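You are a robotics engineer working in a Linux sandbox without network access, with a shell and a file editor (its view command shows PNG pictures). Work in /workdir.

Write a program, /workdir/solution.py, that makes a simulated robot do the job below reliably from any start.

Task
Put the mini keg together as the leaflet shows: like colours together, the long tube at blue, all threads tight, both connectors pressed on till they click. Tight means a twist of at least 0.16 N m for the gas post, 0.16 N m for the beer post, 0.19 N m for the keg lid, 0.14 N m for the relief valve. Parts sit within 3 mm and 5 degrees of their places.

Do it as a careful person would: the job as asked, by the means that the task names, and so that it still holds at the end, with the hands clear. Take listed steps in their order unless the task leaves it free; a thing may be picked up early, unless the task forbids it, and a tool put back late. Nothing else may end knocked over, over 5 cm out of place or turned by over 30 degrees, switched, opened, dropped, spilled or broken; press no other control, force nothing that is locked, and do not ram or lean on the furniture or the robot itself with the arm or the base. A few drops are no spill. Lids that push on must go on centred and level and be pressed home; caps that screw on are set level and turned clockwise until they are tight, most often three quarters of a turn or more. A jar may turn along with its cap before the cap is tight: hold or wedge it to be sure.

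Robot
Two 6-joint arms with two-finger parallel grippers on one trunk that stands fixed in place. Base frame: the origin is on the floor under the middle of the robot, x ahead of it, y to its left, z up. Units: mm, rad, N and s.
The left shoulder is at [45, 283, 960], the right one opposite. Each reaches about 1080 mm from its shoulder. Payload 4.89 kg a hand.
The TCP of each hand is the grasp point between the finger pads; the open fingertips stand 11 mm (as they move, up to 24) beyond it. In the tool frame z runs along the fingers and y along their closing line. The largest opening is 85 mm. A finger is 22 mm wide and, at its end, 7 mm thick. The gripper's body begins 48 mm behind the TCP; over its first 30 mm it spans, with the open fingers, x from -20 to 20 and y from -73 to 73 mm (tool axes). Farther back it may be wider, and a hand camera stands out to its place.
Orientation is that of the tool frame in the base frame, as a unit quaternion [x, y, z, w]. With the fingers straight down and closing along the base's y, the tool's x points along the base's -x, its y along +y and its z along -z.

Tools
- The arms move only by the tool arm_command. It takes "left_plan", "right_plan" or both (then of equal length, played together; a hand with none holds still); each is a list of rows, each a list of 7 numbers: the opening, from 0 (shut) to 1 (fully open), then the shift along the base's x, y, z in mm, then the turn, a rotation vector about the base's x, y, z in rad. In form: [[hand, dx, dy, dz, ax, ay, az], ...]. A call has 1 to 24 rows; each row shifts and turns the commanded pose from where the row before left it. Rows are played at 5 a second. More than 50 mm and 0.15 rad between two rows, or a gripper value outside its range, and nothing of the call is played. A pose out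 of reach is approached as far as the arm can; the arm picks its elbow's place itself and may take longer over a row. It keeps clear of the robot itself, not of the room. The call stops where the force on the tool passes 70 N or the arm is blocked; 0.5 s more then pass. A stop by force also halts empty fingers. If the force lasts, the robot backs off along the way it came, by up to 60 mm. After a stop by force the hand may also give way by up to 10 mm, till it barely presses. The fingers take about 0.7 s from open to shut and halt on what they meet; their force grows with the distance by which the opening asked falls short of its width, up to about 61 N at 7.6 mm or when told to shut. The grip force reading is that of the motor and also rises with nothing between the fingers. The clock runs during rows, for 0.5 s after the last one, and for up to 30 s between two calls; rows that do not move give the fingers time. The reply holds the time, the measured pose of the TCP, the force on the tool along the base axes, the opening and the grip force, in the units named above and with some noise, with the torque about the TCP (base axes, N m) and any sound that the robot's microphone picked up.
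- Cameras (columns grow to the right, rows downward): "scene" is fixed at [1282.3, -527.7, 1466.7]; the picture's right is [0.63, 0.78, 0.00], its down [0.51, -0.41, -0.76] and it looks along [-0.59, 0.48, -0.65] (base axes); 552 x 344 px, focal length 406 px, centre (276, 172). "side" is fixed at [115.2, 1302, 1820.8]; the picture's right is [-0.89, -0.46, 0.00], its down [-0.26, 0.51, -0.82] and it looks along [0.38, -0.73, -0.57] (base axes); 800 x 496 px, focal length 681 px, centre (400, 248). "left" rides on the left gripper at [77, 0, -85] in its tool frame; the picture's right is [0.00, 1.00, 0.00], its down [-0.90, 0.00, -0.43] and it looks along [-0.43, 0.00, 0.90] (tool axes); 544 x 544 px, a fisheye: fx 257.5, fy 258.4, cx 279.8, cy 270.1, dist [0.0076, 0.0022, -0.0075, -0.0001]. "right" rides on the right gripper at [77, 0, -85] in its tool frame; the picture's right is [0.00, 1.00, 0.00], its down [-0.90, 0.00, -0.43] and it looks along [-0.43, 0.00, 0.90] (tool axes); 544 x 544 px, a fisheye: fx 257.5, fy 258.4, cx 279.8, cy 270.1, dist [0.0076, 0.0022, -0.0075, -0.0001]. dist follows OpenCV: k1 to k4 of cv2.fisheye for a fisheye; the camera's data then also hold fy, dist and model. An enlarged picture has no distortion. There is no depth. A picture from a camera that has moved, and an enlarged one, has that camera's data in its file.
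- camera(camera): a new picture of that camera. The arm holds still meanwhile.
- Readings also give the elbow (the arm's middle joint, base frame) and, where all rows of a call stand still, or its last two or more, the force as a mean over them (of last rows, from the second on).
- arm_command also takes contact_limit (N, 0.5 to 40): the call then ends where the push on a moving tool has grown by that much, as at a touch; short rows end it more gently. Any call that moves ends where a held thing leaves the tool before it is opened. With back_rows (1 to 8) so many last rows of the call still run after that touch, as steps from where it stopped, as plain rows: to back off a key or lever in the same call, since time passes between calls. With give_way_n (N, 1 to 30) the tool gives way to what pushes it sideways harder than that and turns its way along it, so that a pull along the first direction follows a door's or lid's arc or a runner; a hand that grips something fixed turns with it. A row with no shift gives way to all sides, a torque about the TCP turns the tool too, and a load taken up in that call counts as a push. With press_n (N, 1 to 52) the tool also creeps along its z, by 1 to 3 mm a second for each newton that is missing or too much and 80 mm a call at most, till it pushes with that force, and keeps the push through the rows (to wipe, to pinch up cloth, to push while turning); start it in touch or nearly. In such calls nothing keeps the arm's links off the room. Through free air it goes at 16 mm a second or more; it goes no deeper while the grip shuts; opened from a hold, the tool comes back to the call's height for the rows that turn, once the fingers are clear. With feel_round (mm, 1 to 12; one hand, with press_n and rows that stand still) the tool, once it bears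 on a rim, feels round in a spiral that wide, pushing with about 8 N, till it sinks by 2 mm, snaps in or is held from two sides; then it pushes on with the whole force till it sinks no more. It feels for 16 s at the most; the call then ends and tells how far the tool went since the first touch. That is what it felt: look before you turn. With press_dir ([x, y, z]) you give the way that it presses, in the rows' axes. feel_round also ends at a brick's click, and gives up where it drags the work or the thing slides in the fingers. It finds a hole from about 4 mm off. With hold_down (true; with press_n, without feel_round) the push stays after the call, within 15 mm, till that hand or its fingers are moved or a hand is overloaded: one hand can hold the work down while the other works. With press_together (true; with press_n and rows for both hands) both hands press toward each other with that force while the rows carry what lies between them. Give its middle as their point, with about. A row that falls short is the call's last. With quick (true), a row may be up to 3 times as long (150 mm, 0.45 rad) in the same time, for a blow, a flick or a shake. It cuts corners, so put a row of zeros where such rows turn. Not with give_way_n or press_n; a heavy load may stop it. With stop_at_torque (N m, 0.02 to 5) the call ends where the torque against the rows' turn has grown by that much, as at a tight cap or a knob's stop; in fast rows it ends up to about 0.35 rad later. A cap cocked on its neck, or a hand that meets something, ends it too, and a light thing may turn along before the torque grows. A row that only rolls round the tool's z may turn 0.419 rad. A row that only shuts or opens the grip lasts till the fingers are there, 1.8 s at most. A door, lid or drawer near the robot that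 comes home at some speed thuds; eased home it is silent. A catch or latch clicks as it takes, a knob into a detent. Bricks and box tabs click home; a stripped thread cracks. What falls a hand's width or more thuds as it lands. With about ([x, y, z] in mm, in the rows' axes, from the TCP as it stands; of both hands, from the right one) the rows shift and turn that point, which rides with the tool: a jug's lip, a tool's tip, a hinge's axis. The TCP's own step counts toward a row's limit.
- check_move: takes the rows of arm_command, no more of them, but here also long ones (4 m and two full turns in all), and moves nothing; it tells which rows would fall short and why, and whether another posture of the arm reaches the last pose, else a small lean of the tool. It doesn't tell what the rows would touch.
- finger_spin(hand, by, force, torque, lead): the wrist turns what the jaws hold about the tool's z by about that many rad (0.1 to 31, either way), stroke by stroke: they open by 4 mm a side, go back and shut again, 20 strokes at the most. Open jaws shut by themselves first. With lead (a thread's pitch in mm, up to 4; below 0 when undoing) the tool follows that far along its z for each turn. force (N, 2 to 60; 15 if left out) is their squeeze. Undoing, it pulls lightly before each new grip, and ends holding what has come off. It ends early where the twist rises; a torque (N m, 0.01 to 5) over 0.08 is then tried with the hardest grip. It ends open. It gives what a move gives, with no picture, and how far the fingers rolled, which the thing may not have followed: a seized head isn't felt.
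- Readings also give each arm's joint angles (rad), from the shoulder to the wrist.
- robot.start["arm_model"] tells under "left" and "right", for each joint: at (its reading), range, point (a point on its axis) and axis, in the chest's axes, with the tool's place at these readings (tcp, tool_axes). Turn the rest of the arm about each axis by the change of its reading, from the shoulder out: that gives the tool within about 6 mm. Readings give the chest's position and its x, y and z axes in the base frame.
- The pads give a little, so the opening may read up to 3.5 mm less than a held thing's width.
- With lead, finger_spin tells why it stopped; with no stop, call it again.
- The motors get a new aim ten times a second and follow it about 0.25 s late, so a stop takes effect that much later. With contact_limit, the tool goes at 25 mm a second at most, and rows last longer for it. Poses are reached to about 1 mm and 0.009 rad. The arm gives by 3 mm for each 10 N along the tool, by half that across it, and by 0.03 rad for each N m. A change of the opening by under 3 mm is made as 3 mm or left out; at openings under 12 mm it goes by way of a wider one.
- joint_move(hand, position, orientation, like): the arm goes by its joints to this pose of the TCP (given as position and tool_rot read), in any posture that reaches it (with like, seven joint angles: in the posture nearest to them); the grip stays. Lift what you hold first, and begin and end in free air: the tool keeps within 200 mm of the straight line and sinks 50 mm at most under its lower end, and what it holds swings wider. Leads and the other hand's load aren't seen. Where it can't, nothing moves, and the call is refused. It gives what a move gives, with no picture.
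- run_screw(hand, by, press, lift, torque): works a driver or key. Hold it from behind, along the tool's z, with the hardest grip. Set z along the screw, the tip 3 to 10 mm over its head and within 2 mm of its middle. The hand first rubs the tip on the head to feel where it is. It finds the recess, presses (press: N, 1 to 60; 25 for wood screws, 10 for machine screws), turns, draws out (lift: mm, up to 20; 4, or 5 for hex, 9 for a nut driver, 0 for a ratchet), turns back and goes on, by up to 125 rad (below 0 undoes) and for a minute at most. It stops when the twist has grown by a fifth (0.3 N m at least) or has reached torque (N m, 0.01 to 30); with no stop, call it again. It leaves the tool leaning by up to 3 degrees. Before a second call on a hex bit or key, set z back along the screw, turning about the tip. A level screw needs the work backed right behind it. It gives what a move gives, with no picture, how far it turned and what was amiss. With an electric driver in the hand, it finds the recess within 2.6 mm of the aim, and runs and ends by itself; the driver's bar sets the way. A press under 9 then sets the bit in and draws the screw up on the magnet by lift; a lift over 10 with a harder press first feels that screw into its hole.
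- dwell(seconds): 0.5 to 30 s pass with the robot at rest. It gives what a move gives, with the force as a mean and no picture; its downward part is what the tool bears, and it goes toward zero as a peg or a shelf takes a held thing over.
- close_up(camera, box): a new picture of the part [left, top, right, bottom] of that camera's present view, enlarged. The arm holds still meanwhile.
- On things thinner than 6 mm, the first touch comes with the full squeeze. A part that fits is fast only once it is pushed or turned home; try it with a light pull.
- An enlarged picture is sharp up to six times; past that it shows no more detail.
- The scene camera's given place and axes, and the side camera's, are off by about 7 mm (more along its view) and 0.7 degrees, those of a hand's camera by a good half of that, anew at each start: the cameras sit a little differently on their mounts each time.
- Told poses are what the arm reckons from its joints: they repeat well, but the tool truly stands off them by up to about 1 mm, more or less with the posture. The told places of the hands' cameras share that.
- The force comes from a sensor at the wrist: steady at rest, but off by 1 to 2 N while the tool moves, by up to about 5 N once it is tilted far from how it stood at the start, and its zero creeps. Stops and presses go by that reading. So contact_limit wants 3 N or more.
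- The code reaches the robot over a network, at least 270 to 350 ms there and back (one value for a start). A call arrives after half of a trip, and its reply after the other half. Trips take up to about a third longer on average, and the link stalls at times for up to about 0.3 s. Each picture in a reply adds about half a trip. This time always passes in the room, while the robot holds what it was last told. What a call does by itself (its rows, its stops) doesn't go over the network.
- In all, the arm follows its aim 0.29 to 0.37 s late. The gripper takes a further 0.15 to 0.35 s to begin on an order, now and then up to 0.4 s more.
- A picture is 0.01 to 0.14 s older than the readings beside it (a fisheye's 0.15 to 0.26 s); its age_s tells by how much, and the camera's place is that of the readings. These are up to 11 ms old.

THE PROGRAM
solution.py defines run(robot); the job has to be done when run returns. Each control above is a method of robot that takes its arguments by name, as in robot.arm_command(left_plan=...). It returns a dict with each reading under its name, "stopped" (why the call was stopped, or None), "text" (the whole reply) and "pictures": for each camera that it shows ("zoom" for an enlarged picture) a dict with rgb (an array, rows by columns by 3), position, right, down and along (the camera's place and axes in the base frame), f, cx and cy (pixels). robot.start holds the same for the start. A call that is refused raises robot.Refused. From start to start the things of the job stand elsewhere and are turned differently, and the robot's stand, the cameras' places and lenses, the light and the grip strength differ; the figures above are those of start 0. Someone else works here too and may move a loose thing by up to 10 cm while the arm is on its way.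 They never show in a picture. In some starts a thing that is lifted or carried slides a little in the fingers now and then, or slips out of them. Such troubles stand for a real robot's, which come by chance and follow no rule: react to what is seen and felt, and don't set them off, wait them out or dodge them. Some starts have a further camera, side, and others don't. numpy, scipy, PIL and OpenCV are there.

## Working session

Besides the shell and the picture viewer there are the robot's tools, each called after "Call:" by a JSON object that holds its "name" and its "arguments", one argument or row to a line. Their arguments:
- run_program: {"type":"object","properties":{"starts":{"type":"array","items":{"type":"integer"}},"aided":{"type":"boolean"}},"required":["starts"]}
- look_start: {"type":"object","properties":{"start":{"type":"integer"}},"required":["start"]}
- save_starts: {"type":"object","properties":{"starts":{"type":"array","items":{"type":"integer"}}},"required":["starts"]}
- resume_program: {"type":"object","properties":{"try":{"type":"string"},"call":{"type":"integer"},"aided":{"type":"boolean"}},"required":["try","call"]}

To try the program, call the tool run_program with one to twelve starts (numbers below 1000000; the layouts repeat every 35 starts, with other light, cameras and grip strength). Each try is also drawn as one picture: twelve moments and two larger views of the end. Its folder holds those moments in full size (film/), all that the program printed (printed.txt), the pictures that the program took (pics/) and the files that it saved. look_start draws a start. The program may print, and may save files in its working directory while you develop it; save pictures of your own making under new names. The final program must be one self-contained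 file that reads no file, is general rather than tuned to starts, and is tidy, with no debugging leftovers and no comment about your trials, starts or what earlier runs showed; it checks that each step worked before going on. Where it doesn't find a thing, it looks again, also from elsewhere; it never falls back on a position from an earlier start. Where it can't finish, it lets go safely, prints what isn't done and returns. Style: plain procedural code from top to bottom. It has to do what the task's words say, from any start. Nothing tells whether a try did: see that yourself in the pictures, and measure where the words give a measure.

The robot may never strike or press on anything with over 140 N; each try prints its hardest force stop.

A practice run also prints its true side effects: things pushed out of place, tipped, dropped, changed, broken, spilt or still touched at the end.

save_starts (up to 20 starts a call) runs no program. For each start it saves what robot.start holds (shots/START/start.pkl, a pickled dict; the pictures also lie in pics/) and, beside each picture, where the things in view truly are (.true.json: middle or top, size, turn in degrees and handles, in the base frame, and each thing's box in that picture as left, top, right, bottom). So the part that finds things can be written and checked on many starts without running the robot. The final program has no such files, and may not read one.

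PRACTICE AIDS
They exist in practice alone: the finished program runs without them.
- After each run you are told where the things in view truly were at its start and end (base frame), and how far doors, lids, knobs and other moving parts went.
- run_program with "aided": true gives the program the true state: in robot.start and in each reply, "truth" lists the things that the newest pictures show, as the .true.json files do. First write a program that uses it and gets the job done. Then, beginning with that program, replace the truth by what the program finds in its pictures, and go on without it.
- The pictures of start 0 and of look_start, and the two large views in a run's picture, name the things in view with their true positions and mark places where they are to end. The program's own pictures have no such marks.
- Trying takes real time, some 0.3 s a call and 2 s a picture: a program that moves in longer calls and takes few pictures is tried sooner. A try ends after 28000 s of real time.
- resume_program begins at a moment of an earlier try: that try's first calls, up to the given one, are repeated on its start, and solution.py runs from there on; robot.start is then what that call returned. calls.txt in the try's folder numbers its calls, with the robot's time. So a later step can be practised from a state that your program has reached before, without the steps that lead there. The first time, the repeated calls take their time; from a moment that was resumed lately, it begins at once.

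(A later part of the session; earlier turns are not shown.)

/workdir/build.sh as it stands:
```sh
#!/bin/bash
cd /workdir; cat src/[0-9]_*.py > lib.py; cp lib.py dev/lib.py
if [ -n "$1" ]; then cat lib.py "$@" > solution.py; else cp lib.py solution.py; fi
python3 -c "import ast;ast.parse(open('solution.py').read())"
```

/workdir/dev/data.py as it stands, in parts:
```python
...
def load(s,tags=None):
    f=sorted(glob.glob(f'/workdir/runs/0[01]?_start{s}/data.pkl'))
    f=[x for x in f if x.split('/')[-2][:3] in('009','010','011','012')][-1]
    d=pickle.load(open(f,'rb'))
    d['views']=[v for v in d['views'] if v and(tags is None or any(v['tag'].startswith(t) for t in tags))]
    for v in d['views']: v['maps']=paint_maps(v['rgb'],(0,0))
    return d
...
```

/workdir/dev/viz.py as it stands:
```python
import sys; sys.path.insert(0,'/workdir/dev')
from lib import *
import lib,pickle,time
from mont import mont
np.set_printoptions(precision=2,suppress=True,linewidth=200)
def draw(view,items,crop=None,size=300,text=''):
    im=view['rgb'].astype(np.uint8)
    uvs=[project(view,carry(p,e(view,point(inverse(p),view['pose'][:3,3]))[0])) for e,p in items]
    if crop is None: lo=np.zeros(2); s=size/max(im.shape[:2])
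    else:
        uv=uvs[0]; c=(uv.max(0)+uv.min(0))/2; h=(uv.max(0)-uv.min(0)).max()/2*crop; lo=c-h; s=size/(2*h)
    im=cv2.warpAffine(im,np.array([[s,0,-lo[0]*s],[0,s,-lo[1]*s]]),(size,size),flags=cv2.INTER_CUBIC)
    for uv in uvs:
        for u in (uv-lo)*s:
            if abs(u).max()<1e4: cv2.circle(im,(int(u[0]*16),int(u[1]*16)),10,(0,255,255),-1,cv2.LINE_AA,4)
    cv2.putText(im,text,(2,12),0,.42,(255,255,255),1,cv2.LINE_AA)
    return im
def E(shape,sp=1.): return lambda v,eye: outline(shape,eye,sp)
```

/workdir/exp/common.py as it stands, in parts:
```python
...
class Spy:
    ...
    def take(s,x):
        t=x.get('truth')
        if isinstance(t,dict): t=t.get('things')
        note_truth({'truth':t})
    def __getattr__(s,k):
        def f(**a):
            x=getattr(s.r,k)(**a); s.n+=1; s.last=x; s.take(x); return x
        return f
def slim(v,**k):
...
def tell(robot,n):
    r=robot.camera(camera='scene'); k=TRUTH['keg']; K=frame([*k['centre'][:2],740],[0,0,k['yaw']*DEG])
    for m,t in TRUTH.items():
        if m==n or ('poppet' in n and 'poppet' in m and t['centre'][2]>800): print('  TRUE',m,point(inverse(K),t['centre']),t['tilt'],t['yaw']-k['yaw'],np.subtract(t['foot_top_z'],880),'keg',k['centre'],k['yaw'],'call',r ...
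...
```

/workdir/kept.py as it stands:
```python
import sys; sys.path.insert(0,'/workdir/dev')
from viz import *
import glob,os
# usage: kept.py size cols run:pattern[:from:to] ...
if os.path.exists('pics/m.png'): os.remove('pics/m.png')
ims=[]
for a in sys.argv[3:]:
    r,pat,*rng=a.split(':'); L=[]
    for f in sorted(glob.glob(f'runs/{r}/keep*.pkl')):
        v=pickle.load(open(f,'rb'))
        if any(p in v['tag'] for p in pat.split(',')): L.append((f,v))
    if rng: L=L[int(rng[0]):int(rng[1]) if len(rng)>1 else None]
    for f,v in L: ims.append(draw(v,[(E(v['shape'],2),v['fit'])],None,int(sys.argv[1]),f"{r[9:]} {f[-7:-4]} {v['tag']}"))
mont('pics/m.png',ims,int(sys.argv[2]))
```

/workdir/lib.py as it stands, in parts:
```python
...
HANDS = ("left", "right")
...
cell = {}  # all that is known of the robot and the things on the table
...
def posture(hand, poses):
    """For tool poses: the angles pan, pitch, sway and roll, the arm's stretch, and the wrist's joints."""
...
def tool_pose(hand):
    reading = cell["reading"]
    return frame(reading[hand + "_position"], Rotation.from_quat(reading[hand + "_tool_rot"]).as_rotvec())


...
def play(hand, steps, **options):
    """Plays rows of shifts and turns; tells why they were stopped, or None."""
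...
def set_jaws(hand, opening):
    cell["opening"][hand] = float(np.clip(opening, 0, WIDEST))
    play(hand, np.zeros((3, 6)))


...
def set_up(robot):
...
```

```bash
cd /workdir && cat lg.sh; ./lg.sh 012_start8 '' 330 | tail -n 130
```

```text
#!/bin/bash
# lg.sh run [grep -E pattern]
grep -E "${2:-.}" /workdir/runs/$1/log.txt | sed -E 's/np.float(64|32)//g; s/\(([-0-9.]+)\)/\1/g; s/ +/ /g; s/([0-9]\.[0-9]{2})[0-9]+/\1/g' | cut -c1-${3:-330}
 inspect keg [0.34, 0.09, 0.09] 0.36 [803.99 40.25 880.26] 2.4
 inspect long tube [0.21, 0.01, 0.01] 0.3 [ 908.82 -375.03 860.18] 0.2
 inspect beer connector [0.27] 0.33 [ 721.62 -258.58 763.07] -0.8
 inspect beer post [0.35] 0.45 [ 953.88 -251.86 755.43] -0.7
 inspect valve [0.51] 0.56 [ 731.88 -344.86 761.71] -0.3
 inspect beer poppet [0.14, 0.04, 0.04] 0.18 [ 607.82 -262.91 747.32] 2.4
 inspect beer poppet [0.09, 0.06, 0.04] 0.14 [ 548.91 -234.78 754.86] 0.1
 inspect beer poppet [0.14, 0.1, 0.06] 0.21 [ 568.75 -476.16 744.31] -3.0
 inspect beer poppet [0.18, 0.02] 0.34 [ 788.71 -243.72 753.27] -0.5
 inspect gas connector [0.31] 0.31 [684.14 364.2 759.77] -0.2
 inspect gas post [0.35] 0.42 [917.56 297.41 762.2 ] -0.5
 inspect lid [0.21] 0.27 [830.05 266.09 765.22] 1.2
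 inspect short tube [0.29, 0.02, 0.02] 0.38 [893.22 247.06 770.32] -0.2
 inspect gas poppet [0.28] 0.38 [734.22 324.18 754.1 ] 0.4
True 96 230.14
short tube 96 230
 inspect short tube [0.29, 0.03, 0.02] 0.38 [893.59 247.17 770.58] 0.1
 plan left 55 7.7 2.3 True
 still there short tube 0.4 0.71 [-0.11 0.37 -0.36]
 gripped short tube 7.6 [0.4, 0.3, 0.3] [ 0.14 -0.17 -0.17]
 in hand short tube 0.48 0.48 [-0.05 -0.1 0.17] [-0.09 -0.4 -0.12]
 setting 2.9 55.61
 keg 0.28 [-0.09 -0.35 0.01]
 in hand short tube 0.5 0.5 [-0.09 0.12 0.11] [ 0.01 -0.05 0.02]
 lowered short tube False 32 [ 0.21 0.02 32.16] [-0.1, 0.0, 0.2]
 lowered short tube False 27.0 [ 0.41 0.22 27.06] [-0.5, 0.3, 0.2]
 on seat short tube 0.34 [-0.36 0.17 0.16] 0.34 [-0.56 -0.65 -0.05] 1.0 -0.0
 TRUE short tube [-46.11 -35.87 135. ] 0 -169.0 [-26. 17.] keg [803.0, 40.0, 817.0] 59.0 call 125
long tube 125 308
 inspect long tube [0.18, 0.01, 0.0] 0.29 [ 908.68 -374.93 860.7 ] 0.7
 plan right 62 7.7 0.6 True
 still there long tube 0.4 0.55 [ 0.49 -0.11 -0.54]
 gripped long tube 7.6 [1.0, -0.9, 4.2] [-0.05 0.13 -0.8 ]
 in hand long tube 0.47 0.47 [-0.34 0.62 0.53] [-0.11 -0.09 -0.21]
 setting 1.6 62.35
 keg 0.21 [-0.63 -0.15 -0.01]
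 in hand long tube 0.47 0.47 [ 0.2 -0.1 -0.3] [0. 0.02 0.01]
 lowered long tube False 130 [ 0.05 0.23 130.2 ] [1.3, -2.8, 3.5]
 lowered long tube False 37.5 [-0.05 -0.07 36. ] [0.8, -1.7, 3.3]
 lowered long tube False 30.5 [ 0.05 0.03 31.1 ] [0.6, -2.1, 4.4]
 on seat long tube 0.31 [-0.27 -0.32 -0.43] 0.29 [-1.83 0.02 -0.16] 0.6 0.0
 TRUE long tube [ 46.33 -36.33 87. ] 0 -143.0 [-124. 17.] keg [803.0, 40.0, 817.0] 59.0 call 159
gas poppet 159 403
 inspect gas poppet [0.22, 0.05, 0.05] 0.3 [734.99 324.37 754.2 ] 0.4
 plan left -90 9.4 0.6 False
 still there gas poppet 0.36 0.8 [ 0.02 0.22 -0.33]
 gripped gas poppet 9.4 [0.1, 0.1, -1.7] [-0.22 0.24 -0.01]
 in hand gas poppet 0.4 0.4 [0.3 0.12 0.23] [-0. 0.35 0.19]
gas poppet 177 455
 inspect gas poppet [0.23, 0.07, 0.01] 0.34 [779.39 361.83 753.63] -0.1
 plan left 80 9.4 1.0 True
 still there gas poppet 0.41 0.78 [ 0.53 -0.34 0.44]
 gripped gas poppet 9.4 [0.5, 0.4, -0.2] [-0.37 -1.01 0.66]
 in hand gas poppet 0.3 0.3 [-0.41 -0.76 1.04] [0.22 3.81 1.26]
 setting 3.2 76.52
 keg 0.3 [ 0.37 0.42 -0.26]
 in hand gas poppet 0.3 0.3 [ 0.28 -0.17 0.5 ] [0.04 0.82 0.18]
 lowered gas poppet True 1.3 [ 0.22 -0.07 5.71] [2.4, 0.3, -0.4]
 keg 0.3 [ 0.42 0.23 -0.1 ]
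 in hand gas poppet 0.29 0.29 [ 0.06 -0.05 0.17] [0.06 0.17 0.25]
 lowered gas poppet True 1.3 [-0.28 -0.09 5.96] [2.1, -0.3, -0.2]
 felt time_s: 457.0
left_position: [793.6, -29.6, 914.1]
left_tool_rot: [0.76, 0.19, 0.60, -0.13]
left_wrist_force: [0.4, -0.4, 6.5]
left_mean force: [2.27, 0.53, 6.84]
left_wrist_torque: [0.33, -0.12, 0.16]
left_gripper_width: 9.4
left_gripper_force: 47.9
left_joint angles: [0.63, 1.17, 0.0, 1.05, [ 2.32 -0.49 -0.34]
 on seat gas poppet 0.33 [ 0.06 -3.91 0.84] 0.38 [0.43 0.83 0.05] 0.8 -0.0
 TRUE poppet0 [271.74 178.07 63. ] 90 -181.0 [-83. -71.] keg [804.0, 37.0, 817.0] 61.0 call 218
 TRUE poppet2 [ 17.83 159.66 174. ] 25 48.0 [18. 50.] keg [804.0, 37.0, 817.0] 61.0 call 218
 TRUE poppet3 [-45.49 -35.51 166. ] 0 42.0 [11. 41.] keg [804.0, 37.0, 817.0] 61.0 call 218
beer poppet 218 584
 inspect beer poppet [0.21] 0.33 [ 788.79 -243.62 754.52] 0.8
 plan right 62 9.4 3.5 True
 still there beer poppet 0.39 0.78 [-0.08 -0.38 0.21]
 gripped beer poppet 9.4 [-0.6, 3.9, 0.6] [ 0.8 -0.11 0.38]
 in hand beer poppet 0.27 0.27 [ 0.28 -0.18 0.54] [0.26 1.59 0.48]
 setting 2.2 60.28
 keg 0.31 [-0.82 -1.87 -0.03]
 in hand beer poppet 0.23 0.23 [-0.33 -0.31 -0.51] [ 0.28 -1.09 0.48]
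 lowered beer poppet False 1.3 [0.81 0.42 0.91] [0.8, -1.5, -1.0]
 on seat beer poppet 0.3 [ 0.82 0.25 -0.52] 0.35 [ 1.14 0.24 -0.41] 1.7 0.0
 TRUE poppet0 [271.74 178.07 63. ] 90 -181.0 [-83. -71.] keg [804.0, 37.0, 817.0] 61.0 call 252
 TRUE poppet1 [-253.53 -122.24 63. ] 90 22.0 [-83. -71.] keg [804.0, 37.0, 817.0] 61.0 call 252
 TRUE poppet2 [ 17.83 159.66 174. ] 25 48.0 [18. 50.] keg [804.0, 37.0, 817.0] 61.0 call 252
 TRUE poppet3 [ 45.91 -37.44 166. ] 0 85.0 [11. 41.] keg [804.0, 37.0, 817.0] 61.0 call 252
 TRUE poppet4 [-250.58 8.59 201. ] 71 -102.0 [51. 72.] keg [804.0, 37.0, 817.0] 61.0 call 252
gas post 252 661
 inspect gas post [0.36, 0.02] 0.45 [917.81 298.11 760.99] -1.8
 plan left 45 17 1.0 True
 still there gas post 0.35 0.59 [-0.65 -0.13 -0.37]
 gripped gas post 16.9 [0.9, 0.3, 0.4] [-0.03 -0.48 0. ]
 in hand gas post 0.22 0.22 [0.98 0.18 0.91] [-0.08 1.25 -0.08]
 setting 1.1 43.64
 keg 0.33 [0.91 0.08 0.04]
 in hand gas post 0.26 0.26 [-0.37 -0.55 0.16] [0.4 1.71 0.37]
 lowered gas post False 33 [-0.22 0.75 32.59] [-0.3, 0.1, -0.5]
 lowered gas post False 5.0 [-0.42 -0.05 7.19] [-2.0, -0.9, 3.3]
 lowered gas post True -2.0 [-0.42 -0.15 7.19] [-1.0, -0.1, 1.2]
 on seat gas post 0.38 [0.32 0.47 0.39] 0.42 [-0.06 0.1 6.07] 0.1 -2.79
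 TRUE gas post [-46.36 -35.99 168. ] 0 -2.0 [ 6. 49.] keg [804.0, 37.0, 817.0] 61.0 call 282
 SPIN fingers rolled: 6.99 | strokes: 4 None [-0.1, 0.8, 0.7] [-0.12, -0.01, 0.0] [813.4, -21.2, 908.7] 0.50 38.5 652.9
 TRUE gas post [-46.36 -35.99 166. ] 0 -48.0 [ 5. 48.] keg [804.0, 37.0, 817.0] 61.0 call 291
 SPIN fingers rolled: 6.99 | strokes: 4 None [-0.1, 0.7, -0.2] [-0.09, -0.01, 0.02] [813.2, -20.8, 907.3] 1.21 38.5 684.5
 TRUE gas post [-45.88 -36.87 165. ] 0 -89.0 [ 3. 46.] keg [804.0, 37.0, 817.0] 61.0 call 293
 SPIN heard: thud | fingers rolled: 4.66 | strokes: 4 | stopped: the twist at the wrist rose to the torque asked for the twist at the wrist rose to the torque asked for [0.0, 0.6, -0.2] [-0.09, 0.0, 0.0] [812.5, -20.3, 906.1] -0.03 38.5 722.9
 TRUE gas post [-46.04 -36.16 163. ] 0 -1.0 [ 2. 45.] keg [820.0, 38.0, 817.0] 44.0 call 295
['stopped', 'text', 'time_s', 'chest position', 'chest axes', 'heard', 'fingers rolled', 'strokes', 'truth', 'pictures']
 on seat gas post 0.09 [-0.72 1.2 0.65] 0.39 [0.04 0.08 1.3 ] 0.1 -0.0
beer post 301 951
 inspect beer post [0.36, 0.01] 0.45 [ 954.1 -252.24 755.58] -0.6
 plan right 70 17 1.6 True
 still there beer post 0.43 0.74 [-0.06 0.03 -0.14]
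 gripped beer post 16.9 [0.6, -0.4, -1.0] [ 0.09 -0.22 0.32]
 in hand beer post 0.46 0.46 [0.29 0.55 0.13] [-0.1 0.19 -0.28]
 setting 2.1 69.99
 keg 0.08 [-2.58 0.37 -0.02]
 in hand beer post 0.46 0.46 [ 0.19 -0.39 0.41] [0.02 0.2 0.04]
set failed
```

```bash
cd /workdir && ls runs/012_start8 | grep -v -E 'keep|cell'; cat runs/012_start8/printed.txt | cut -c1-1500; sed -n 283,301p runs/012_start8/calls.txt | cut -c1-250
```

```text
calls.txt
film
film.png
log.txt
pics
printed.txt
solution.py
283 609.0 s arm_command
284 612.9 s arm_command
285 616.0 s arm_command
286 617.3 s arm_command
287 618.7 s arm_command
288 620.0 s arm_command
289 621.3 s arm_command
290 652.9 s finger_spin
291 653.2 s camera
292 684.5 s finger_spin
293 684.9 s camera
294 722.9 s finger_spin
295 723.2 s camera
296 724.9 s arm_command
297 727.2 s arm_command
298 729.4 s arm_command
299 729.7 s close_up
300 735.0 s arm_command
301 735.3 s close_up
```

```bash
cd /workdir && ./lg.sh 012_start6 '' 200 | tail -n 42 | grep -v -E '^(right|left)_(tool|gripper|joint)'; grep -n -i -E 'stop|force' runs/012_start6/calls.txt | cut -c1-250 | head -20; cat runs/012_start6/printed.txt | cut -c1-600 | tail -8
```

```text
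 setting 2.5 55.01
 keg 0.33 [ 0.61 0.22 -0.19]
 in hand short tube 0.41 0.41 [-0.11 -0.09 0.47] [0.04 0.15 0.06]
 lowered short tube False 32 [-0.02 -0.04 31.49] [1.6, 3.7, -0.1]
 lowered short tube False 26.5 [-0.12 0.06 26.89] [2.1, 3.8, -0.1]
 on seat short tube 0.33 [-0.3 -0.15 0.01] 0.37 [-0.45 -0.22 -0.03] 0.6 0.0
 TRUE short tube [-46.36 -36.81 135. ] 0 -2.0 [-26. 17.] keg [812.0, -16.0, 817.0] -1.0 call 115
long tube 115 281
 inspect long tube [0.18, 0.01, 0.01] 0.29 [ 868.84 -321.35 859.59] -0.4
 plan right 62 7.7 0.6 True
 still there long tube 0.38 0.22 [-0.29 0.03 -0.24]
 gripped long tube 7.6 [3.5, -2.3, -4.4] [0.27 0.11 0.14]
 in hand long tube 0.47 0.47 [ 0.25 -0.02 0.69] [-0.03 0.21 -0.05]
 setting 1.5 62.06
 keg 0.24 [-0.21 0.22 0.03]
 in hand long tube 0.38 0.38 [-1.26 -0. -1.92] [-0.06 -0.89 -0.11]
 lowered long tube True 130 [ 0.12 -0.35 138.14] [4.0, -2.1, -4.5]
 keg 0.24 [-0.24 0.19 0.01]
 in hand long tube 0.37 0.37 [0.04 0.45 0.21] [-0.12 0.08 -0.23]
 lowered long tube True 130 [ -0.55 0.25 137.84] [3.9, -1.9, -4.5]
 felt time_s: 325.6
left_position: [438.6, 440.7, 1110.3]
left_wrist_force: [-0.2, -0.1, 0.2]
left_mean force: [-0.11, -0.1, 0.23]
left_wrist_torque: [0.0, -0.04, 0.03]
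 keg 0.24 [ 0.02 -0.34 0.03]
 in hand long tube 0.38 0.38 [0.79 0.01 1.57] [0.04 0.66 0.07]
 lowered long tube True 130 [ -0.5 -0.2 137.26] [4.1, -2.3, -4.2]
 felt time_s: 354.5
left_position: [438.7, 440.7, 1110.3]
left_wrist_force: [0.1, -0.2, 0.4]
left_mean force: [-0.07, -0.15, 0.24]
left_wrist_torque: [0.01, 0.01, 0.02]
set failed
```

```bash
cd /workdir && ./lg.sh 012_start6 '' 200 | head -n 24 | tail -n 14;  ./lg.sh 012_start0 '' 200 | tail -n 40 | grep -v -E '^(right|left)_'; rm -f pics/m.png; python3 kept.py 390 4 012_start6:"seat long":0:2 012_start0:"seat long":0:2
```

```text
 inspect gas poppet [0.26, 0.01] 0.37 [637.78 377.57 754.12] -0.6
True 86 205.49
short tube 86 206
 inspect short tube [0.27, 0.02, 0.01] 0.41 [825.12 248.5 761.11] -0.4
 plan left 55 7.7 2.3 True
 still there short tube 0.38 0.44 [-0.18 -0.01 -0.22]
 gripped short tube 7.6 [1.2, 0.7, -1.3] [-0.15 -0.07 -0.5 ]
 in hand short tube 0.46 0.46 [-0.27 -0.38 0.3 ] [-0.06 -0.45 -0.08]
 setting 2.5 55.01
 keg 0.33 [ 0.61 0.22 -0.19]
 in hand short tube 0.41 0.41 [-0.11 -0.09 0.47] [0.04 0.15 0.06]
 lowered short tube False 32 [-0.02 -0.04 31.49] [1.6, 3.7, -0.1]
 lowered short tube False 26.5 [-0.12 0.06 26.89] [2.1, 3.8, -0.1]
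 on seat short tube 0.33 [-0.3 -0.15 0.01] 0.37 [-0.45 -0.22 -0.03] 0.6 0.0
 lowered short tube False 32 [ 0.34 -0.15 32.94] [2.7, -1.2, -0.5]
 lowered short tube False 32 [ 0.44 -0.35 31.94] [3.0, -1.2, -0.4]
 lowered short tube False 26.0 [-0.16 0.05 26.54] [6.1, -2.7, 0.4]
 on seat short tube 0.34 [ 0.62 0.51 -0.31] 0.31 [-0.37 -0.92 0.12] 1.5 0.0
 TRUE short tube [-46.6 -35.31 135. ] 0 31.0 [-26. 17.] keg [779.0, 29.0, 817.0] 40.0 call 113
long tube 113 303
 inspect long tube [0.22, 0.01, 0.01] 0.35 [ 867.04 -308.21 858.44] -1.6
 plan right 55 7.7 0.6 True
 still there long tube 0.39 0.6 [ 0.45 0.48 -0.95]
 gripped long tube 7.6 [-1.6, -1.2, -0.3] [-0.42 0.46 -0.05]
 in hand long tube 0.51 0.51 [-1.18 -0.03 -0.23] [ 0.02 -0.56 0.03]
 setting 1.5 55.82
 keg 0.28 [ 0.04 0.68 -0.01]
 in hand long tube 0.5 0.5 [-0.89 -0.04 -0.85] [ 0.04 -0.49 0.06]
 lowered long tube True 130 [ 0.55 0.16 136.59] [0.0, -1.1, -2.9]
 keg 0.27 [ 0.32 -0.1 0. ]
 in hand long tube 0.53 0.53 [-0.65 -0.85 -0.87] [ 0.19 -0.44 0.28]
 lowered long tube True 130 [ -0.3 -0.05 136.57] [-0.2, -0.9, -2.9]
 felt time_s: 327.0
 keg 0.27 [-0.1 -0.16 0.01]
 in hand long tube 0.51 0.51 [ 0.82 -0.96 0.33] [0.19 0.2 0.29]
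 lowered long tube True 130 [ -0.3 0.04 136.39] [0.2, -0.9, -2.7]
 felt time_s: 356.1
set failed
```

View /workdir/runs/012_start6/film.png

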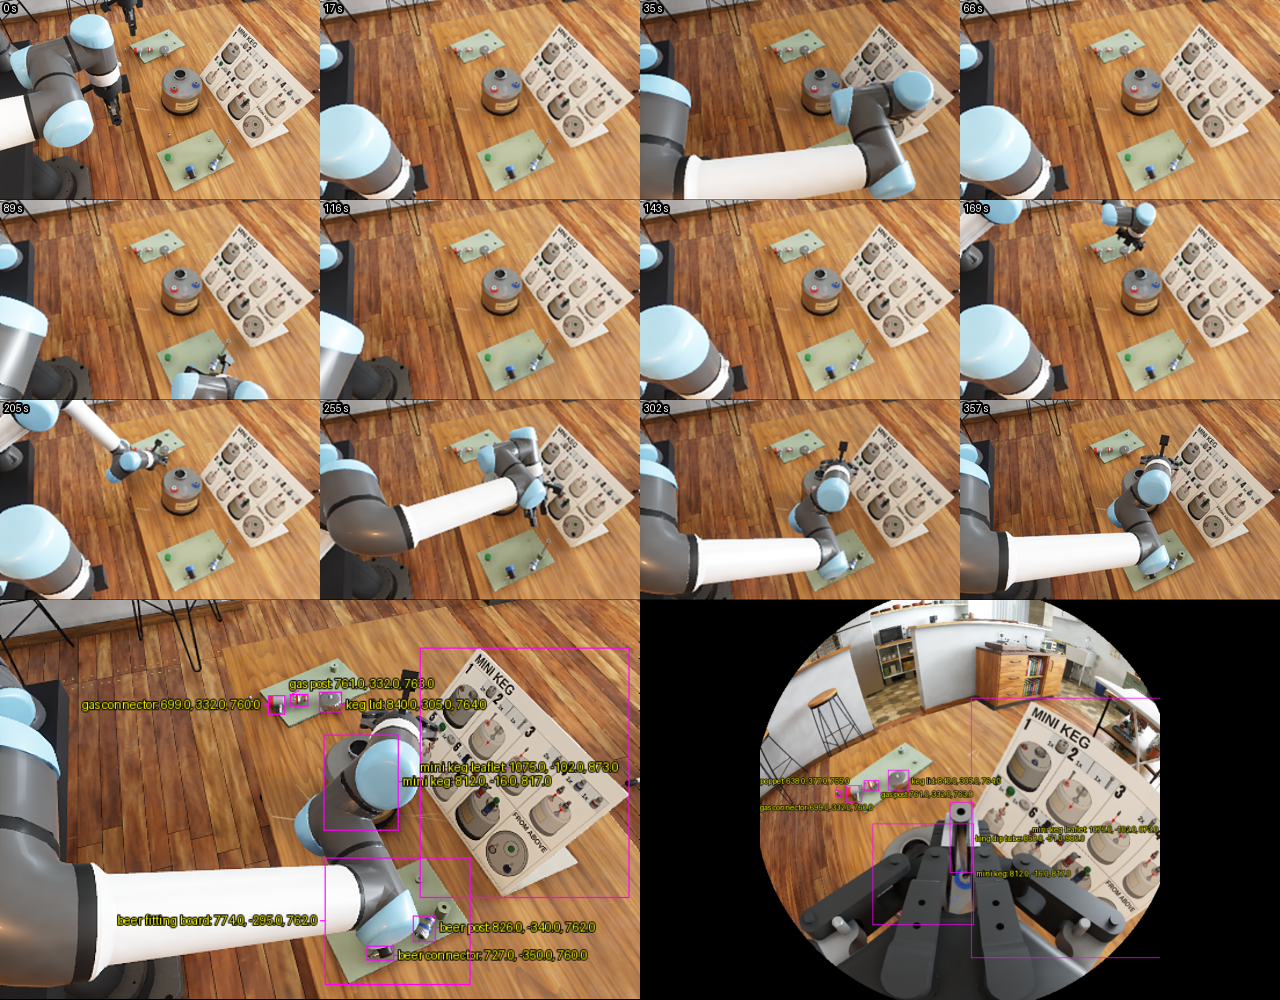

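View /workdir/pics/m.png

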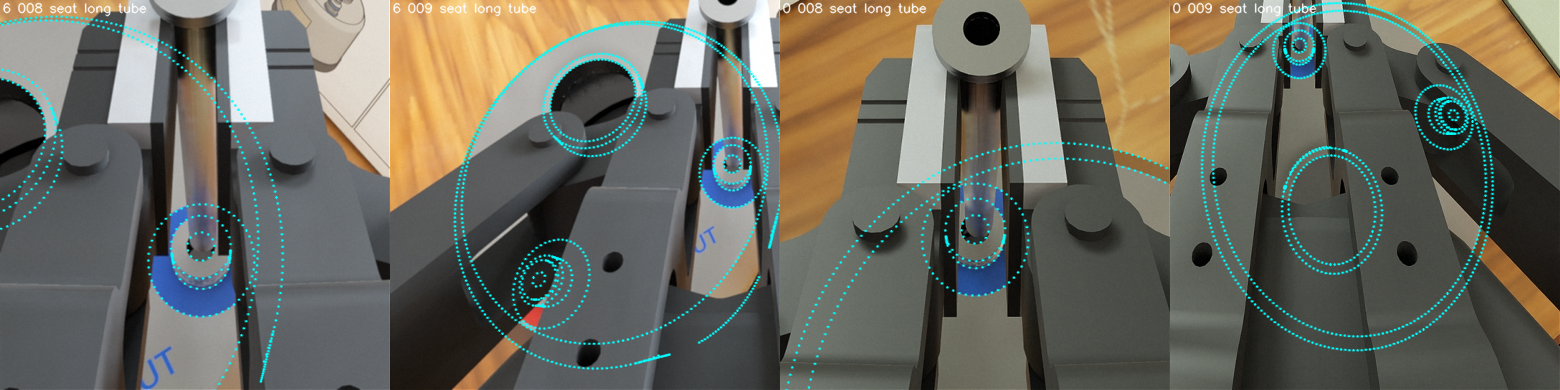

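```bash
cd /workdir && python3 - <<'E'
s=open('exp/common.py').read()
s=s.replace("""            x=getattr(s.r,k)(**a); s.n+=1; s.last=x; s.take(x); return x
""","""            x=getattr(s.r,k)(**a); s.n+=1; s.last=x; s.take(x); s.note(k,a,x); return x
""").replace("""    def __getattr__(s,k):""","""    def note(s,k,a,x):
        h=a.get('hand') or ('left' if 'left_plan' in a else 'right'); rows=a.get(h+'_plan')
        t='%d %s %s %s'%(s.n,x.get('time_s',''),k[:5],{p:q for p,q in a.items() if not p.endswith('_plan')} or '')
        if rows: t+=' %s x%d o%.1f %s %s'%(h[0],len(rows),rows[-1][0]*85,np.sum(rows,axis=0)[1:4].round(1),np.sum(rows,axis=0)[4:].round(2))
        if h+'_position' in x: t+=' -> p%s f%s t%s w%s j%.2f %s %s'%(x[h+'_position'],x.get(h+'_mean force') or x[h+'_wrist_force'],x[h+'_wrist_torque'],x[h+'_gripper_width'],x[h+'_joint angles'][-1],' | '.join(l for l in x['text'].split('\\n') if not l.startswith(('left_','right_','chest','time','truth')))[:200],{p:q for p,q in x.items() if p.startswith(h) and p.split('_',1)[1] not in('position','tool_rot','wrist_force','wrist_torque','gripper_width','gripper_force','joint angles','elbow','mean force')} or '')
        open('calls.log','a').write(' '.join(t.replace(',','').replace("'",'').split())+'\\n')
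    def __getattr__(s,k):""")
open('exp/common.py','w').write(s)
E
cat > exp/e2.py <<'E'
def main(robot):
    set_up(robot); h='left'; Z=np.zeros(6)
    def roll(a,step,**o):
        n=int(abs(a)/step)+1
        return play(h,[np.r_[0,0,0,tool_pose(h)[:3,2]*a/n]]*n,**o)
    j=lambda:posture(h,tool_pose(h))[0][3]
    print(robot.start['arm_model']['left'],j())
    cell['opening'][h]=38
    for k in range(7):
        roll(-2.2-j(),.4); set_jaws(h,25)
        st=roll(4.4,.19,press_n=5,stop_at_torque=0.08); play(h,[Z]*3); tell(robot,'gas post')
        if st: break
        set_jaws(h,38)
    set_jaws(h,38); roll(-1-j(),.4); play(h,[Z]*3); set_jaws(h,15); play(h,[Z]*8,press_n=20,hold_down=True)
    for k in range(60):
        roll(.03,.04); r=cell['reading']
        if k%5==0: tell(robot,'gas post')
        if r.get('heard') or abs(r[h+'_wrist_torque'][2])>1.5: break
    set_jaws(h,38); tell(robot,'gas post')
E
./build.sh exp/common.py exp/e2.py; sed -n 113,150p runs/012_start0/calls.txt | tr '\n' ';'
```

```text
113 252.0 s camera;114 255.0 s arm_command;115 255.3 s close_up;116 259.2 s arm_command;117 259.6 s close_up;118 264.4 s arm_command;119 264.8 s close_up;120 268.5 s arm_command;121 269.9 s arm_command;122 271.4 s arm_command;123 272.8 s arm_command;124 274.2 s arm_command;125 276.4 s arm_command;126 279.0 s arm_command;127 279.3 s close_up;128 285.5 s arm_command;129 290.5 s arm_command;130 292.7 s arm_command;131 293.1 s close_up;132 293.6 s close_up;133 295.6 s arm_command;134 298.1 s arm_command;135 299.9 s arm_command;136 300.3 s close_up;137 300.9 s close_up;138 302.7 s arm_command;139 304.1 s arm_command;140 305.6 s arm_command;141 307.0 s arm_command;142 309.4 s arm_command;143 327.0 s arm_command;144 329.0 s arm_command;145 329.3 s close_up;146 329.9 s close_up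;147 331.8 s arm_command;148 333.2 s arm_command;149 334.6 s arm_command;150 336.0 s arm_command;
```

Call:
{"name": "resume_program", "arguments": {
  "try": "012_start8",
  "call": 289,
  "aided": true
}}

```text
start 8: the program ran to its end; ended at 621 s after 0 calls; force stops 0; side effects: none; picture: runs/013_start8/film.png
truly, at the start (base frame, mm): mini keg middle [803.0, 40.0, 817.0], turned 59.0 degrees; short dip tube middle [893.0, 247.0, 770.0], turned -130.0 degrees; poppet middle [734.0, 325.0, 754.0], turned 77.0 degrees; long dip tube middle [909.0, -375.0, 819.0], turned -96.0 degrees; poppet middle [789.0, -244.0, 754.0], turned 84.0 degrees; gas post middle [917.0, 297.0, 762.0], turned -133.0 degrees; gas connector middle [676.0, 370.0, 756.0], turned -162.0 degrees; beer post middle [954.0, -252.0, 756.0], turned 50.0 degrees; beer connector middle [729.0, -252.0, 759.0], turned 56.0 degrees; keg lid middle [830.0, 266.0, 764.0], turned -26.0 degrees; relief valve middle [732.0, -345.0, 762.0], turned -83.0 degrees; gas fitting board middle [821.0, 322.0, 753.0], turned -93.0 degrees
truly, at the end (base frame, mm): mini keg middle [804.0, 37.0, 817.0], turned 61.0 degrees; short dip tube middle [814.0, -21.0, 875.0], turned -110.0 degrees; poppet middle [814.0, -20.0, 906.0], turned 103.0 degrees; long dip tube middle [858.0, 59.0, 826.0], turned -82.0 degrees; poppet middle [859.0, 59.0, 906.0], turned 146.0 degrees; gas post middle [813.0, -21.0, 908.0], turned 59.0 degrees; gas connector middle [676.0, 370.0, 756.0], turned -162.0 degrees; beer post middle [954.0, -252.0, 756.0], turned 50.0 degrees; beer connector middle [729.0, -252.0, 759.0], turned 56.0 degrees; keg lid middle [830.0, 266.0, 764.0], turned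 -26.0 degrees; relief valve middle [732.0, -345.0, 762.0], turned -83.0 degrees; mini keg leaflet middle [1114.0, 55.0, 873.0], turned -82.0 degrees; beer fitting board middle [824.0, -326.0, 762.0], turned -96.0 degrees; gas fitting board middle [821.0, 322.0, 753.0], turned -93.0 degrees
truly, parts that move: kitchen scale tare button slides from 0 (shut) to 2 (open) mm: -0 at the start, -0 to -0 on the way, -0 at the end; pizza box left side turns from 90 (shut) to 0 (open) degrees: 0 at the start, 0 to 0 on the way, 0 at the end
```

```bash
cd /workdir; cat runs/013_start8/log.txt | tail -5
```

```text
    ~~~~~~^^^^^^^
  File "solution.py", line 727, in set_up
    lens={hand: make_view(robot.start["pictures"][hand], None) for hand in HANDS})
                          ~~~~~~~~~~~~~~~~~~~~~~~^^^^^^
KeyError: 'left'
```

```bash
cd /workdir && cat >> exp/common.py <<'E'
def resume(robot,path=None):
    robot.start=dict(robot.start,pictures={h:robot.camera(camera=h)['pictures'][h] for h in HANDS})
    if 'left_position' not in robot.start: robot.start=dict(robot.dwell(seconds=.5),pictures=robot.start['pictures'])
    set_up(robot)
    if path:
        try: cell.update(pickle.load(open('/workdir/runs/'+path,'rb'))); print('loaded')
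        except Exception as e: print('no load',e)
E
python3 - <<'E'
s=open('/workdir/exp/e2.py').read()
s=s.replace("set_up(robot);","resume(robot,'012_start8/cell0282.pkl');").replace("print(robot.start['arm_model']['left'],j())","print(j())")
open('/workdir/exp/e2.py','w').write(s)
E
ls runs/012_start8 | grep cell; ./build.sh exp/common.py exp/e2.py
```

```text
cell0096.pkl
cell0125.pkl
cell0159.pkl
cell0218.pkl
cell0252.pkl
cell0282.pkl
cell0301.pkl
```

Call:
{"name": "resume_program", "arguments": {
  "try": "012_start8",
  "call": 289,
  "aided": true
}}

```text
start 8: the program ran to its end; ended at 625 s after 3 calls; force stops 0; side effects: none; picture: runs/014_start8/film.png
truly, at the start (base frame, mm): mini keg middle [803.0, 40.0, 817.0], turned 59.0 degrees; short dip tube middle [893.0, 247.0, 770.0], turned -130.0 degrees; poppet middle [734.0, 325.0, 754.0], turned 77.0 degrees; long dip tube middle [909.0, -375.0, 819.0], turned -96.0 degrees; poppet middle [789.0, -244.0, 754.0], turned 84.0 degrees; gas post middle [917.0, 297.0, 762.0], turned -133.0 degrees; gas connector middle [676.0, 370.0, 756.0], turned -162.0 degrees; beer post middle [954.0, -252.0, 756.0], turned 50.0 degrees; beer connector middle [729.0, -252.0, 759.0], turned 56.0 degrees; keg lid middle [830.0, 266.0, 764.0], turned -26.0 degrees; relief valve middle [732.0, -345.0, 762.0], turned -83.0 degrees; gas fitting board middle [821.0, 322.0, 753.0], turned -93.0 degrees
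truly, at the end (base frame, mm): mini keg middle [804.0, 37.0, 817.0], turned 61.0 degrees; poppet middle [859.0, 59.0, 906.0], turned 146.0 degrees; gas post middle [813.0, -21.0, 908.0], turned 59.0 degrees; gas connector middle [676.0, 370.0, 756.0], turned -162.0 degrees; beer post middle [954.0, -252.0, 756.0], turned 50.0 degrees; beer connector middle [729.0, -252.0, 759.0], turned 56.0 degrees; keg lid middle [830.0, 266.0, 764.0], turned -26.0 degrees; relief valve middle [732.0, -345.0, 762.0], turned -83.0 degrees; mini keg leaflet middle [1114.0, 55.0, 873.0], turned -82.0 degrees; beer fitting board middle [824.0, -326.0, 762.0], turned -96.0 degrees; gas fitting board middle [821.0, 322.0, 753.0], turned -93.0 degrees
```

```bash
cd /workdir; cat runs/014_start8/log.txt | (head -2; tail -1 runs/014_start8/log.txt); cat runs/014_start8/calls.log
```

```text
loaded
0.4113096373504599
IndexError: list index out of range
1 camer {camera: left}
2 camer {camera: right}
```

```bash
cd /workdir && grep -B4 IndexError runs/014_start8/log.txt | cut -c1-150 | head -3; python3 - <<'E'
s=open('/workdir/exp/common.py').read()
s=s.replace("p.split('_',1)[1]","p.split('_',1)[-1]").replace("s.take(x); s.note(k,a,x); return x","""s.take(x)
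            try: s.note(k,a,x)
            except Exception as e: print('note',e,list(x))
            return x""")
open('/workdir/exp/common.py','w').write(s)
E
./build.sh exp/common.py exp/e2.py
```

```text
                                                        ~~~~~~^^^^^^^
  File "solution.py", line 1534, in note
    if h+'_position' in x: t+=' -> p%s f%s t%s w%s j%.2f %s %s'%(x[h+'_position'],x.get(h+'_mean force') or x[h+'_wrist_force'],x[h+'_wrist_torque'],x
```

Call:
{"name": "resume_program", "arguments": {
  "try": "012_start8",
  "call": 289,
  "aided": true
}}

```text
start 8: the program ran to its end; ended at 813 s after 123 calls; force stops 0; side effects: none; picture: runs/015_start8/film.png
truly, at the start (base frame, mm): mini keg middle [803.0, 40.0, 817.0], turned 59.0 degrees; short dip tube middle [893.0, 247.0, 770.0], turned -130.0 degrees; poppet middle [734.0, 325.0, 754.0], turned 77.0 degrees; long dip tube middle [909.0, -375.0, 819.0], turned -96.0 degrees; poppet middle [789.0, -244.0, 754.0], turned 84.0 degrees; gas post middle [917.0, 297.0, 762.0], turned -133.0 degrees; gas connector middle [676.0, 370.0, 756.0], turned -162.0 degrees; beer post middle [954.0, -252.0, 756.0], turned 50.0 degrees; beer connector middle [729.0, -252.0, 759.0], turned 56.0 degrees; keg lid middle [830.0, 266.0, 764.0], turned -26.0 degrees; relief valve middle [732.0, -345.0, 762.0], turned -83.0 degrees; gas fitting board middle [821.0, 322.0, 753.0], turned -93.0 degrees
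truly, at the end (base frame, mm): mini keg middle [804.0, 37.0, 817.0], turned 61.0 degrees; poppet middle [859.0, 59.0, 906.0], turned 146.0 degrees; gas post middle [813.0, -21.0, 908.0], turned 59.0 degrees; gas connector middle [676.0, 370.0, 756.0], turned -162.0 degrees; beer post middle [954.0, -252.0, 756.0], turned 50.0 degrees; beer connector middle [729.0, -252.0, 759.0], turned 56.0 degrees; keg lid middle [830.0, 266.0, 764.0], turned -26.0 degrees; relief valve middle [732.0, -345.0, 762.0], turned -83.0 degrees; mini keg leaflet middle [1114.0, 55.0, 873.0], turned -82.0 degrees; beer fitting board middle [824.0, -326.0, 762.0], turned -96.0 degrees; gas fitting board middle [821.0, 322.0, 753.0], turned -93.0 degrees
```

```bash
cd /workdir; cat runs/015_start8/log.txt | head -5; cat runs/015_start8/calls.log | head -14 | cut -c1-260
```

```text
loaded
0.4113096373504599
  TRUE gas post [-46.36 -35.99 168.  ] 0 -2.0 [ 6. 49.] keg [804.0, 37.0, 817.0] 61.0 call 7
  TRUE gas post [-46.36 -35.99 168.  ] 0 -2.0 [ 6. 49.] keg [804.0, 37.0, 817.0] 61.0 call 13
  TRUE gas post [-46.36 -35.99 168.  ] 0 -2.0 [ 6. 49.] keg [804.0, 37.0, 817.0] 61.0 call 19
1 camer {camera: left}
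2 camer {camera: right}
3 624.7 arm_c l x7 o38.0 [0. 0. 0.] [-0.02 -0.01 2.61] -> p[439.4 439.0 1108.9] f[0.0 0.1 -0.8] t[-0.05 0.02 0.01] w38.2 j2.20 left joints allow a turn about the tools z of: [5.236 -0.873] {"left joints allow a turn about the tools z of": [5.236 -0.873]}
4 626.6 arm_c l x3 o25.0 [0. 0. 0.] [0. 0. 0.] -> p[439.4 439.1 1108.9] f[0.26 -0.01 -0.28] t[-0.06 0.06 0.01] w25.2 j2.20 left joints allow a turn about the tools z of: [5.236 -0.873] {"left joints allow a turn about the tools z of": [5.236 -0.873]}
5 632.3 arm_c {press_n: 5 stop_at_torque: 0.08} l x24 o25.0 [0. 0. 0.] [ 0.03 0.02 -4.4 ] -> p[440.0 439.2 1067.9] f[0.5 -1.2 -0.6] t[0.16 0.07 0.01] w25.2 j-2.20 left joints allow a turn about the tools z of: [0.873 -5.236] {"left joints allow a turn about th
6 633.8 arm_c l x3 o25.0 [0. 0. 0.] [0. 0. 0.] -> p[439.9 439.1 1068.1] f[0.46 -1.07 -0.46] t[0.13 0.07 0.01] w25.2 j-2.19 left joints allow a turn about the tools z of: [0.873 -5.236] {"left joints allow a turn about the tools z of": [0.873 -5.236]}
7 camer {camera: scene}
8 636.1 arm_c l x3 o38.0 [0. 0. 0.] [0. 0. 0.] -> p[439.9 439.1 1068.1] f[0.45 -1.05 -0.46] t[0.14 0.09 0.01] w38.2 j-2.19 left joints allow a turn about the tools z of: [0.873 -5.236] {"left joints allow a turn about the tools z of": [0.873 -5.236]}
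9 639.3 arm_c l x11 o38.0 [0. 0. 0.] [-0.01 -0.01 4.4 ] -> p[440.1 439.5 1067.9] f[1.2 0.0 -0.2] t[0.0 0.16 0.01] w38.2 j2.20 left joints allow a turn about the tools z of: [5.236 -0.873] {"left joints allow a turn about the tools z of": [5.236 -0.873]}
10 641.2 arm_c l x3 o25.0 [0. 0. 0.] [0. 0. 0.] -> p[439.9 439.4 1068.0] f[0.8 0.18 -0.35] t[-0.05 0.12 0.0] w25.2 j2.20 left joints allow a turn about the tools z of: [5.236 -0.873] {"left joints allow a turn about the tools z of": [5.236 -0.873]}
11 646.9 arm_c {press_n: 5 stop_at_torque: 0.08} l x24 o25.0 [0. 0. 0.] [ 0.03 -0.01 -4.4 ] -> p[440.4 439.3 1026.6] f[0.2 -0.1 -0.2] t[0.0 0.04 -0.01] w25.2 j-2.20 left joints allow a turn about the tools z of: [0.698 -5.236] {"left joints allow a turn about 
12 648.4 arm_c l x3 o25.0 [0. 0. 0.] [0. 0. 0.] -> p[440.5 439.3 1026.8] f[0.38 -0.33 -0.38] t[0.05 0.09 -0.01] w25.2 j-2.20 left joints allow a turn about the tools z of: [0.698 -5.236] {"left joints allow a turn about the tools z of": [0.698 -5.236]}
13 camer {camera: scene}
14 650.8 arm_c l x3 o38.0 [0. 0. 0.] [0. 0. 0.] -> p[440.5 439.2 1026.8] f[0.4 -0.3 -0.37] t[0.02 0.08 -0.01] w38.2 j-2.20 left joints allow a turn about the tools z of: [0.698 -5.236] {"left joints allow a turn about the tools z of": [0.698 -5.236]}
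```

```bash
cd /workdir && python3 - <<'E'
import re
s=open('/workdir/exp/common.py').read()
a=s.index("        if h+'_position' in x:"); b=s.index("        open('calls.log'")
s=s[:a]+"""        if h+'_position' in x: t+=' -> p%s f%s t%s w%s j%.2f %s'%(x[h+'_position'],x.get(h+'_mean force') or x[h+'_wrist_force'],x[h+'_wrist_torque'],x[h+'_gripper_width'],x[h+'_joint angles'][-1],' | '.join(l for l in x['text'].split('\\n') if not l.startswith(('left_','right_','chest','time','truth')) and 'joints allow' not in l)[:200])
"""+s[b:]
open('/workdir/exp/common.py','w').write(s)
E
sed -i "s/h='left'/h=min(HANDS,key=lambda h:tool_pose(h)[2,3])/" exp/e2.py; ./build.sh exp/common.py exp/e2.py
```

```text
(no output)
```

Call:
{"name": "resume_program", "arguments": {
  "try": "012_start8",
  "call": 289,
  "aided": true
}}

```text
start 8: the program ran to its end; ended at 721 s after 86 calls; force stops 0; side effects: none; picture: runs/016_start8/film.png
truly, at the start (base frame, mm): mini keg middle [803.0, 40.0, 817.0], turned 59.0 degrees; short dip tube middle [893.0, 247.0, 770.0], turned -130.0 degrees; poppet middle [734.0, 325.0, 754.0], turned 77.0 degrees; long dip tube middle [909.0, -375.0, 819.0], turned -96.0 degrees; poppet middle [789.0, -244.0, 754.0], turned 84.0 degrees; gas post middle [917.0, 297.0, 762.0], turned -133.0 degrees; gas connector middle [676.0, 370.0, 756.0], turned -162.0 degrees; beer post middle [954.0, -252.0, 756.0], turned 50.0 degrees; beer connector middle [729.0, -252.0, 759.0], turned 56.0 degrees; keg lid middle [830.0, 266.0, 764.0], turned -26.0 degrees; relief valve middle [732.0, -345.0, 762.0], turned -83.0 degrees; gas fitting board middle [821.0, 322.0, 753.0], turned -93.0 degrees
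truly, at the end (base frame, mm): mini keg middle [805.0, 36.0, 817.0], turned 61.0 degrees; long dip tube middle [859.0, 59.0, 826.0], turned -82.0 degrees; poppet middle [859.0, 59.0, 906.0], turned 147.0 degrees; gas post middle [814.0, -21.0, 907.0], turned 145.0 degrees; gas connector middle [676.0, 370.0, 756.0], turned -162.0 degrees; beer post middle [954.0, -252.0, 756.0], turned 50.0 degrees; beer connector middle [729.0, -252.0, 759.0], turned 56.0 degrees; keg lid middle [830.0, 266.0, 764.0], turned -26.0 degrees; relief valve middle [732.0, -345.0, 762.0], turned -83.0 degrees; mini keg leaflet middle [1114.0, 55.0, 873.0], turned -82.0 degrees; beer fitting board middle [824.0, -326.0, 762.0], turned -96.0 degrees; gas fitting board middle [821.0, 322.0, 753.0], turned -93.0 degrees
```

```bash
cd /workdir; cat runs/016_start8/log.txt | head -5; cat runs/016_start8/calls.log | head -20 | cut -c1-260; tail -4 runs/016_start8/calls.log
```

```text
loaded
-0.21442888090698708
  TRUE gas post [-45.49 -35.51 167.  ] 0 -169.0 [ 6. 49.] keg [804.0, 36.0, 817.0] 61.0 call 7
  TRUE gas post [-45.88 -36.87 167.  ] 0 -171.0 [ 6. 49.] keg [804.0, 36.0, 817.0] 61.0 call 14
  TRUE gas post [-45.01 -36.38 167.  ] 0 -180.0 [ 6. 49.] keg [804.0, 36.0, 817.0] 61.0 call 20
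1 camer {camera: left}
2 camer {camera: right}
3 624.3 arm_c r x5 o38.0 [0. 0. 0.] [-0.01 0.01 1.99] -> p[814.3 -21.4 910.4] f[0.6 -0.1 0.7] t[0.01 0.09 0.0] w38.5 j-2.20
4 626.2 arm_c r x3 o25.0 [0. 0. 0.] [0. 0. 0.] -> p[814.2 -21.8 910.5] f[0.65 0.01 0.56] t[-0.09 0.14 0.0] w27.4 j-2.20
5 632.7 arm_c {press_n: 5 stop_at_torque: 0.08} r x24 o25.0 [0. 0. 0.] [ 0.01 -0.04 -4.4 ] -> p[813.6 -21.7 904.9] f[0.2 1.6 0.0] t[-0.14 0.02 0.0] w25.9 j1.15 stopped in row 19 (right hand): the held thing left the tool; the commanded pose is now the measured
6 634.2 arm_c r x3 o25.0 [0. 0. 0.] [0. 0. 0.] -> p[813.6 -21.7 904.9] f[0.61 1.73 -0.97] t[-0.13 0.06 0.02] w25.9 j1.15
7 camer {camera: scene}
8 637.0 arm_c r x3 o38.0 [0. 0. 0.] [0. 0. 0.] -> p[813.7 -21.7 904.9] f[0.31 1.25 -0.31] t[-0.11 0.02 0.01] w38.2 j1.15
9 639.0 arm_c r x6 o38.0 [0. 0. 0.] [-0.01 0.03 2.15] -> p[813.7 -21.7 905.2] f[0.4 1.2 0.1] t[-0.16 0.06 0.01] w38.2 j-1.00
10 640.6 arm_c r x3 o38.0 [0. 0. 0.] [0. 0. 0.] -> p[813.7 -21.8 905.1] f[0.24 0.99 0.24] t[-0.13 0.04 0.0] w38.2 j-1.00
11 642.9 arm_c r x3 o15.0 [0. 0. 0.] [0. 0. 0.] -> p[813.4 -21.7 905.1] f[-0.67 0.71 0.1] t[-0.03 0.09 0.01] w27.4 j-1.00
12 645.4 arm_c {press_n: 20 hold_down: True} r x8 o15.0 [0. 0. 0.] [0. 0. 0.] -> p[813.4 -21.8 905.1] f[-2.33 -0.41 17.2] t[-0.13 0.39 0.02] w27.4 j-1.00
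13 646.5 arm_c r x1 o15.0 [0. 0. 0.] [ 0. -0. -0.03] -> p[813.4 -21.8 905.1] f[-2.6 -0.5 20.0] t[-0.14 0.37 0.03] w27.4 j-0.98
14 camer {camera: scene}
15 648.1 arm_c r x1 o15.0 [0. 0. 0.] [ 0. -0. -0.03] -> p[813.4 -21.8 905.0] f[-3.1 -0.8 20.6] t[-0.12 0.36 0.03] w27.4 j-0.94
16 649.2 arm_c r x1 o15.0 [0. 0. 0.] [ 0. -0. -0.03] -> p[813.4 -21.7 905.0] f[-3.6 -1.1 20.2] t[0.06 0.32 0.03] w27.4 j-0.92
17 650.3 arm_c r x1 o15.0 [0. 0. 0.] [ 0. -0. -0.03] -> p[813.4 -21.8 905.0] f[-2.6 -0.6 20.4] t[-0.14 0.35 0.03] w27.4 j-0.89
18 651.4 arm_c r x1 o15.0 [0. 0. 0.] [ 0. -0. -0.03] -> p[813.4 -21.7 905.0] f[-3.6 -1.6 20.4] t[0.18 0.32 0.03] w27.4 j-0.86
19 652.6 arm_c r x1 o15.0 [0. 0. 0.] [ 0. -0. -0.03] -> p[813.4 -21.7 905.0] f[-3.6 -0.2 20.4] t[-0.2 0.27 0.03] w27.4 j-0.82
20 camer {camera: scene}
83 717.2 arm_c r x1 o15.0 [0. 0. 0.] [ 0. -0. -0.03] -> p[813.9 -21.4 904.2] f[-1.1 0.4 18.9] t[0.06 -0.03 0.04] w26.6 j0.77
84 718.4 arm_c r x1 o15.0 [0. 0. 0.] [ 0. -0. -0.03] -> p[813.9 -21.4 904.1] f[-1.7 0.1 18.5] t[0.1 -0.11 0.03] w26.6 j0.80
85 720.7 arm_c r x3 o38.0 [0. 0. 0.] [0. 0. 0.] -> p[813.9 -21.4 904.2] f[-0.65 0.04 0.82] t[-0.03 -0.07 0.01] w38.5 j0.80
86 camer {camera: scene}
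```

```bash
cd /workdir && sed -i "s/set_jaws(h,25)/set_jaws(h,15)/; s/if st: break/if st and 'left the' not in st: break/" exp/e2.py; ./build.sh exp/common.py exp/e2.py
```

```text
(no output)
```

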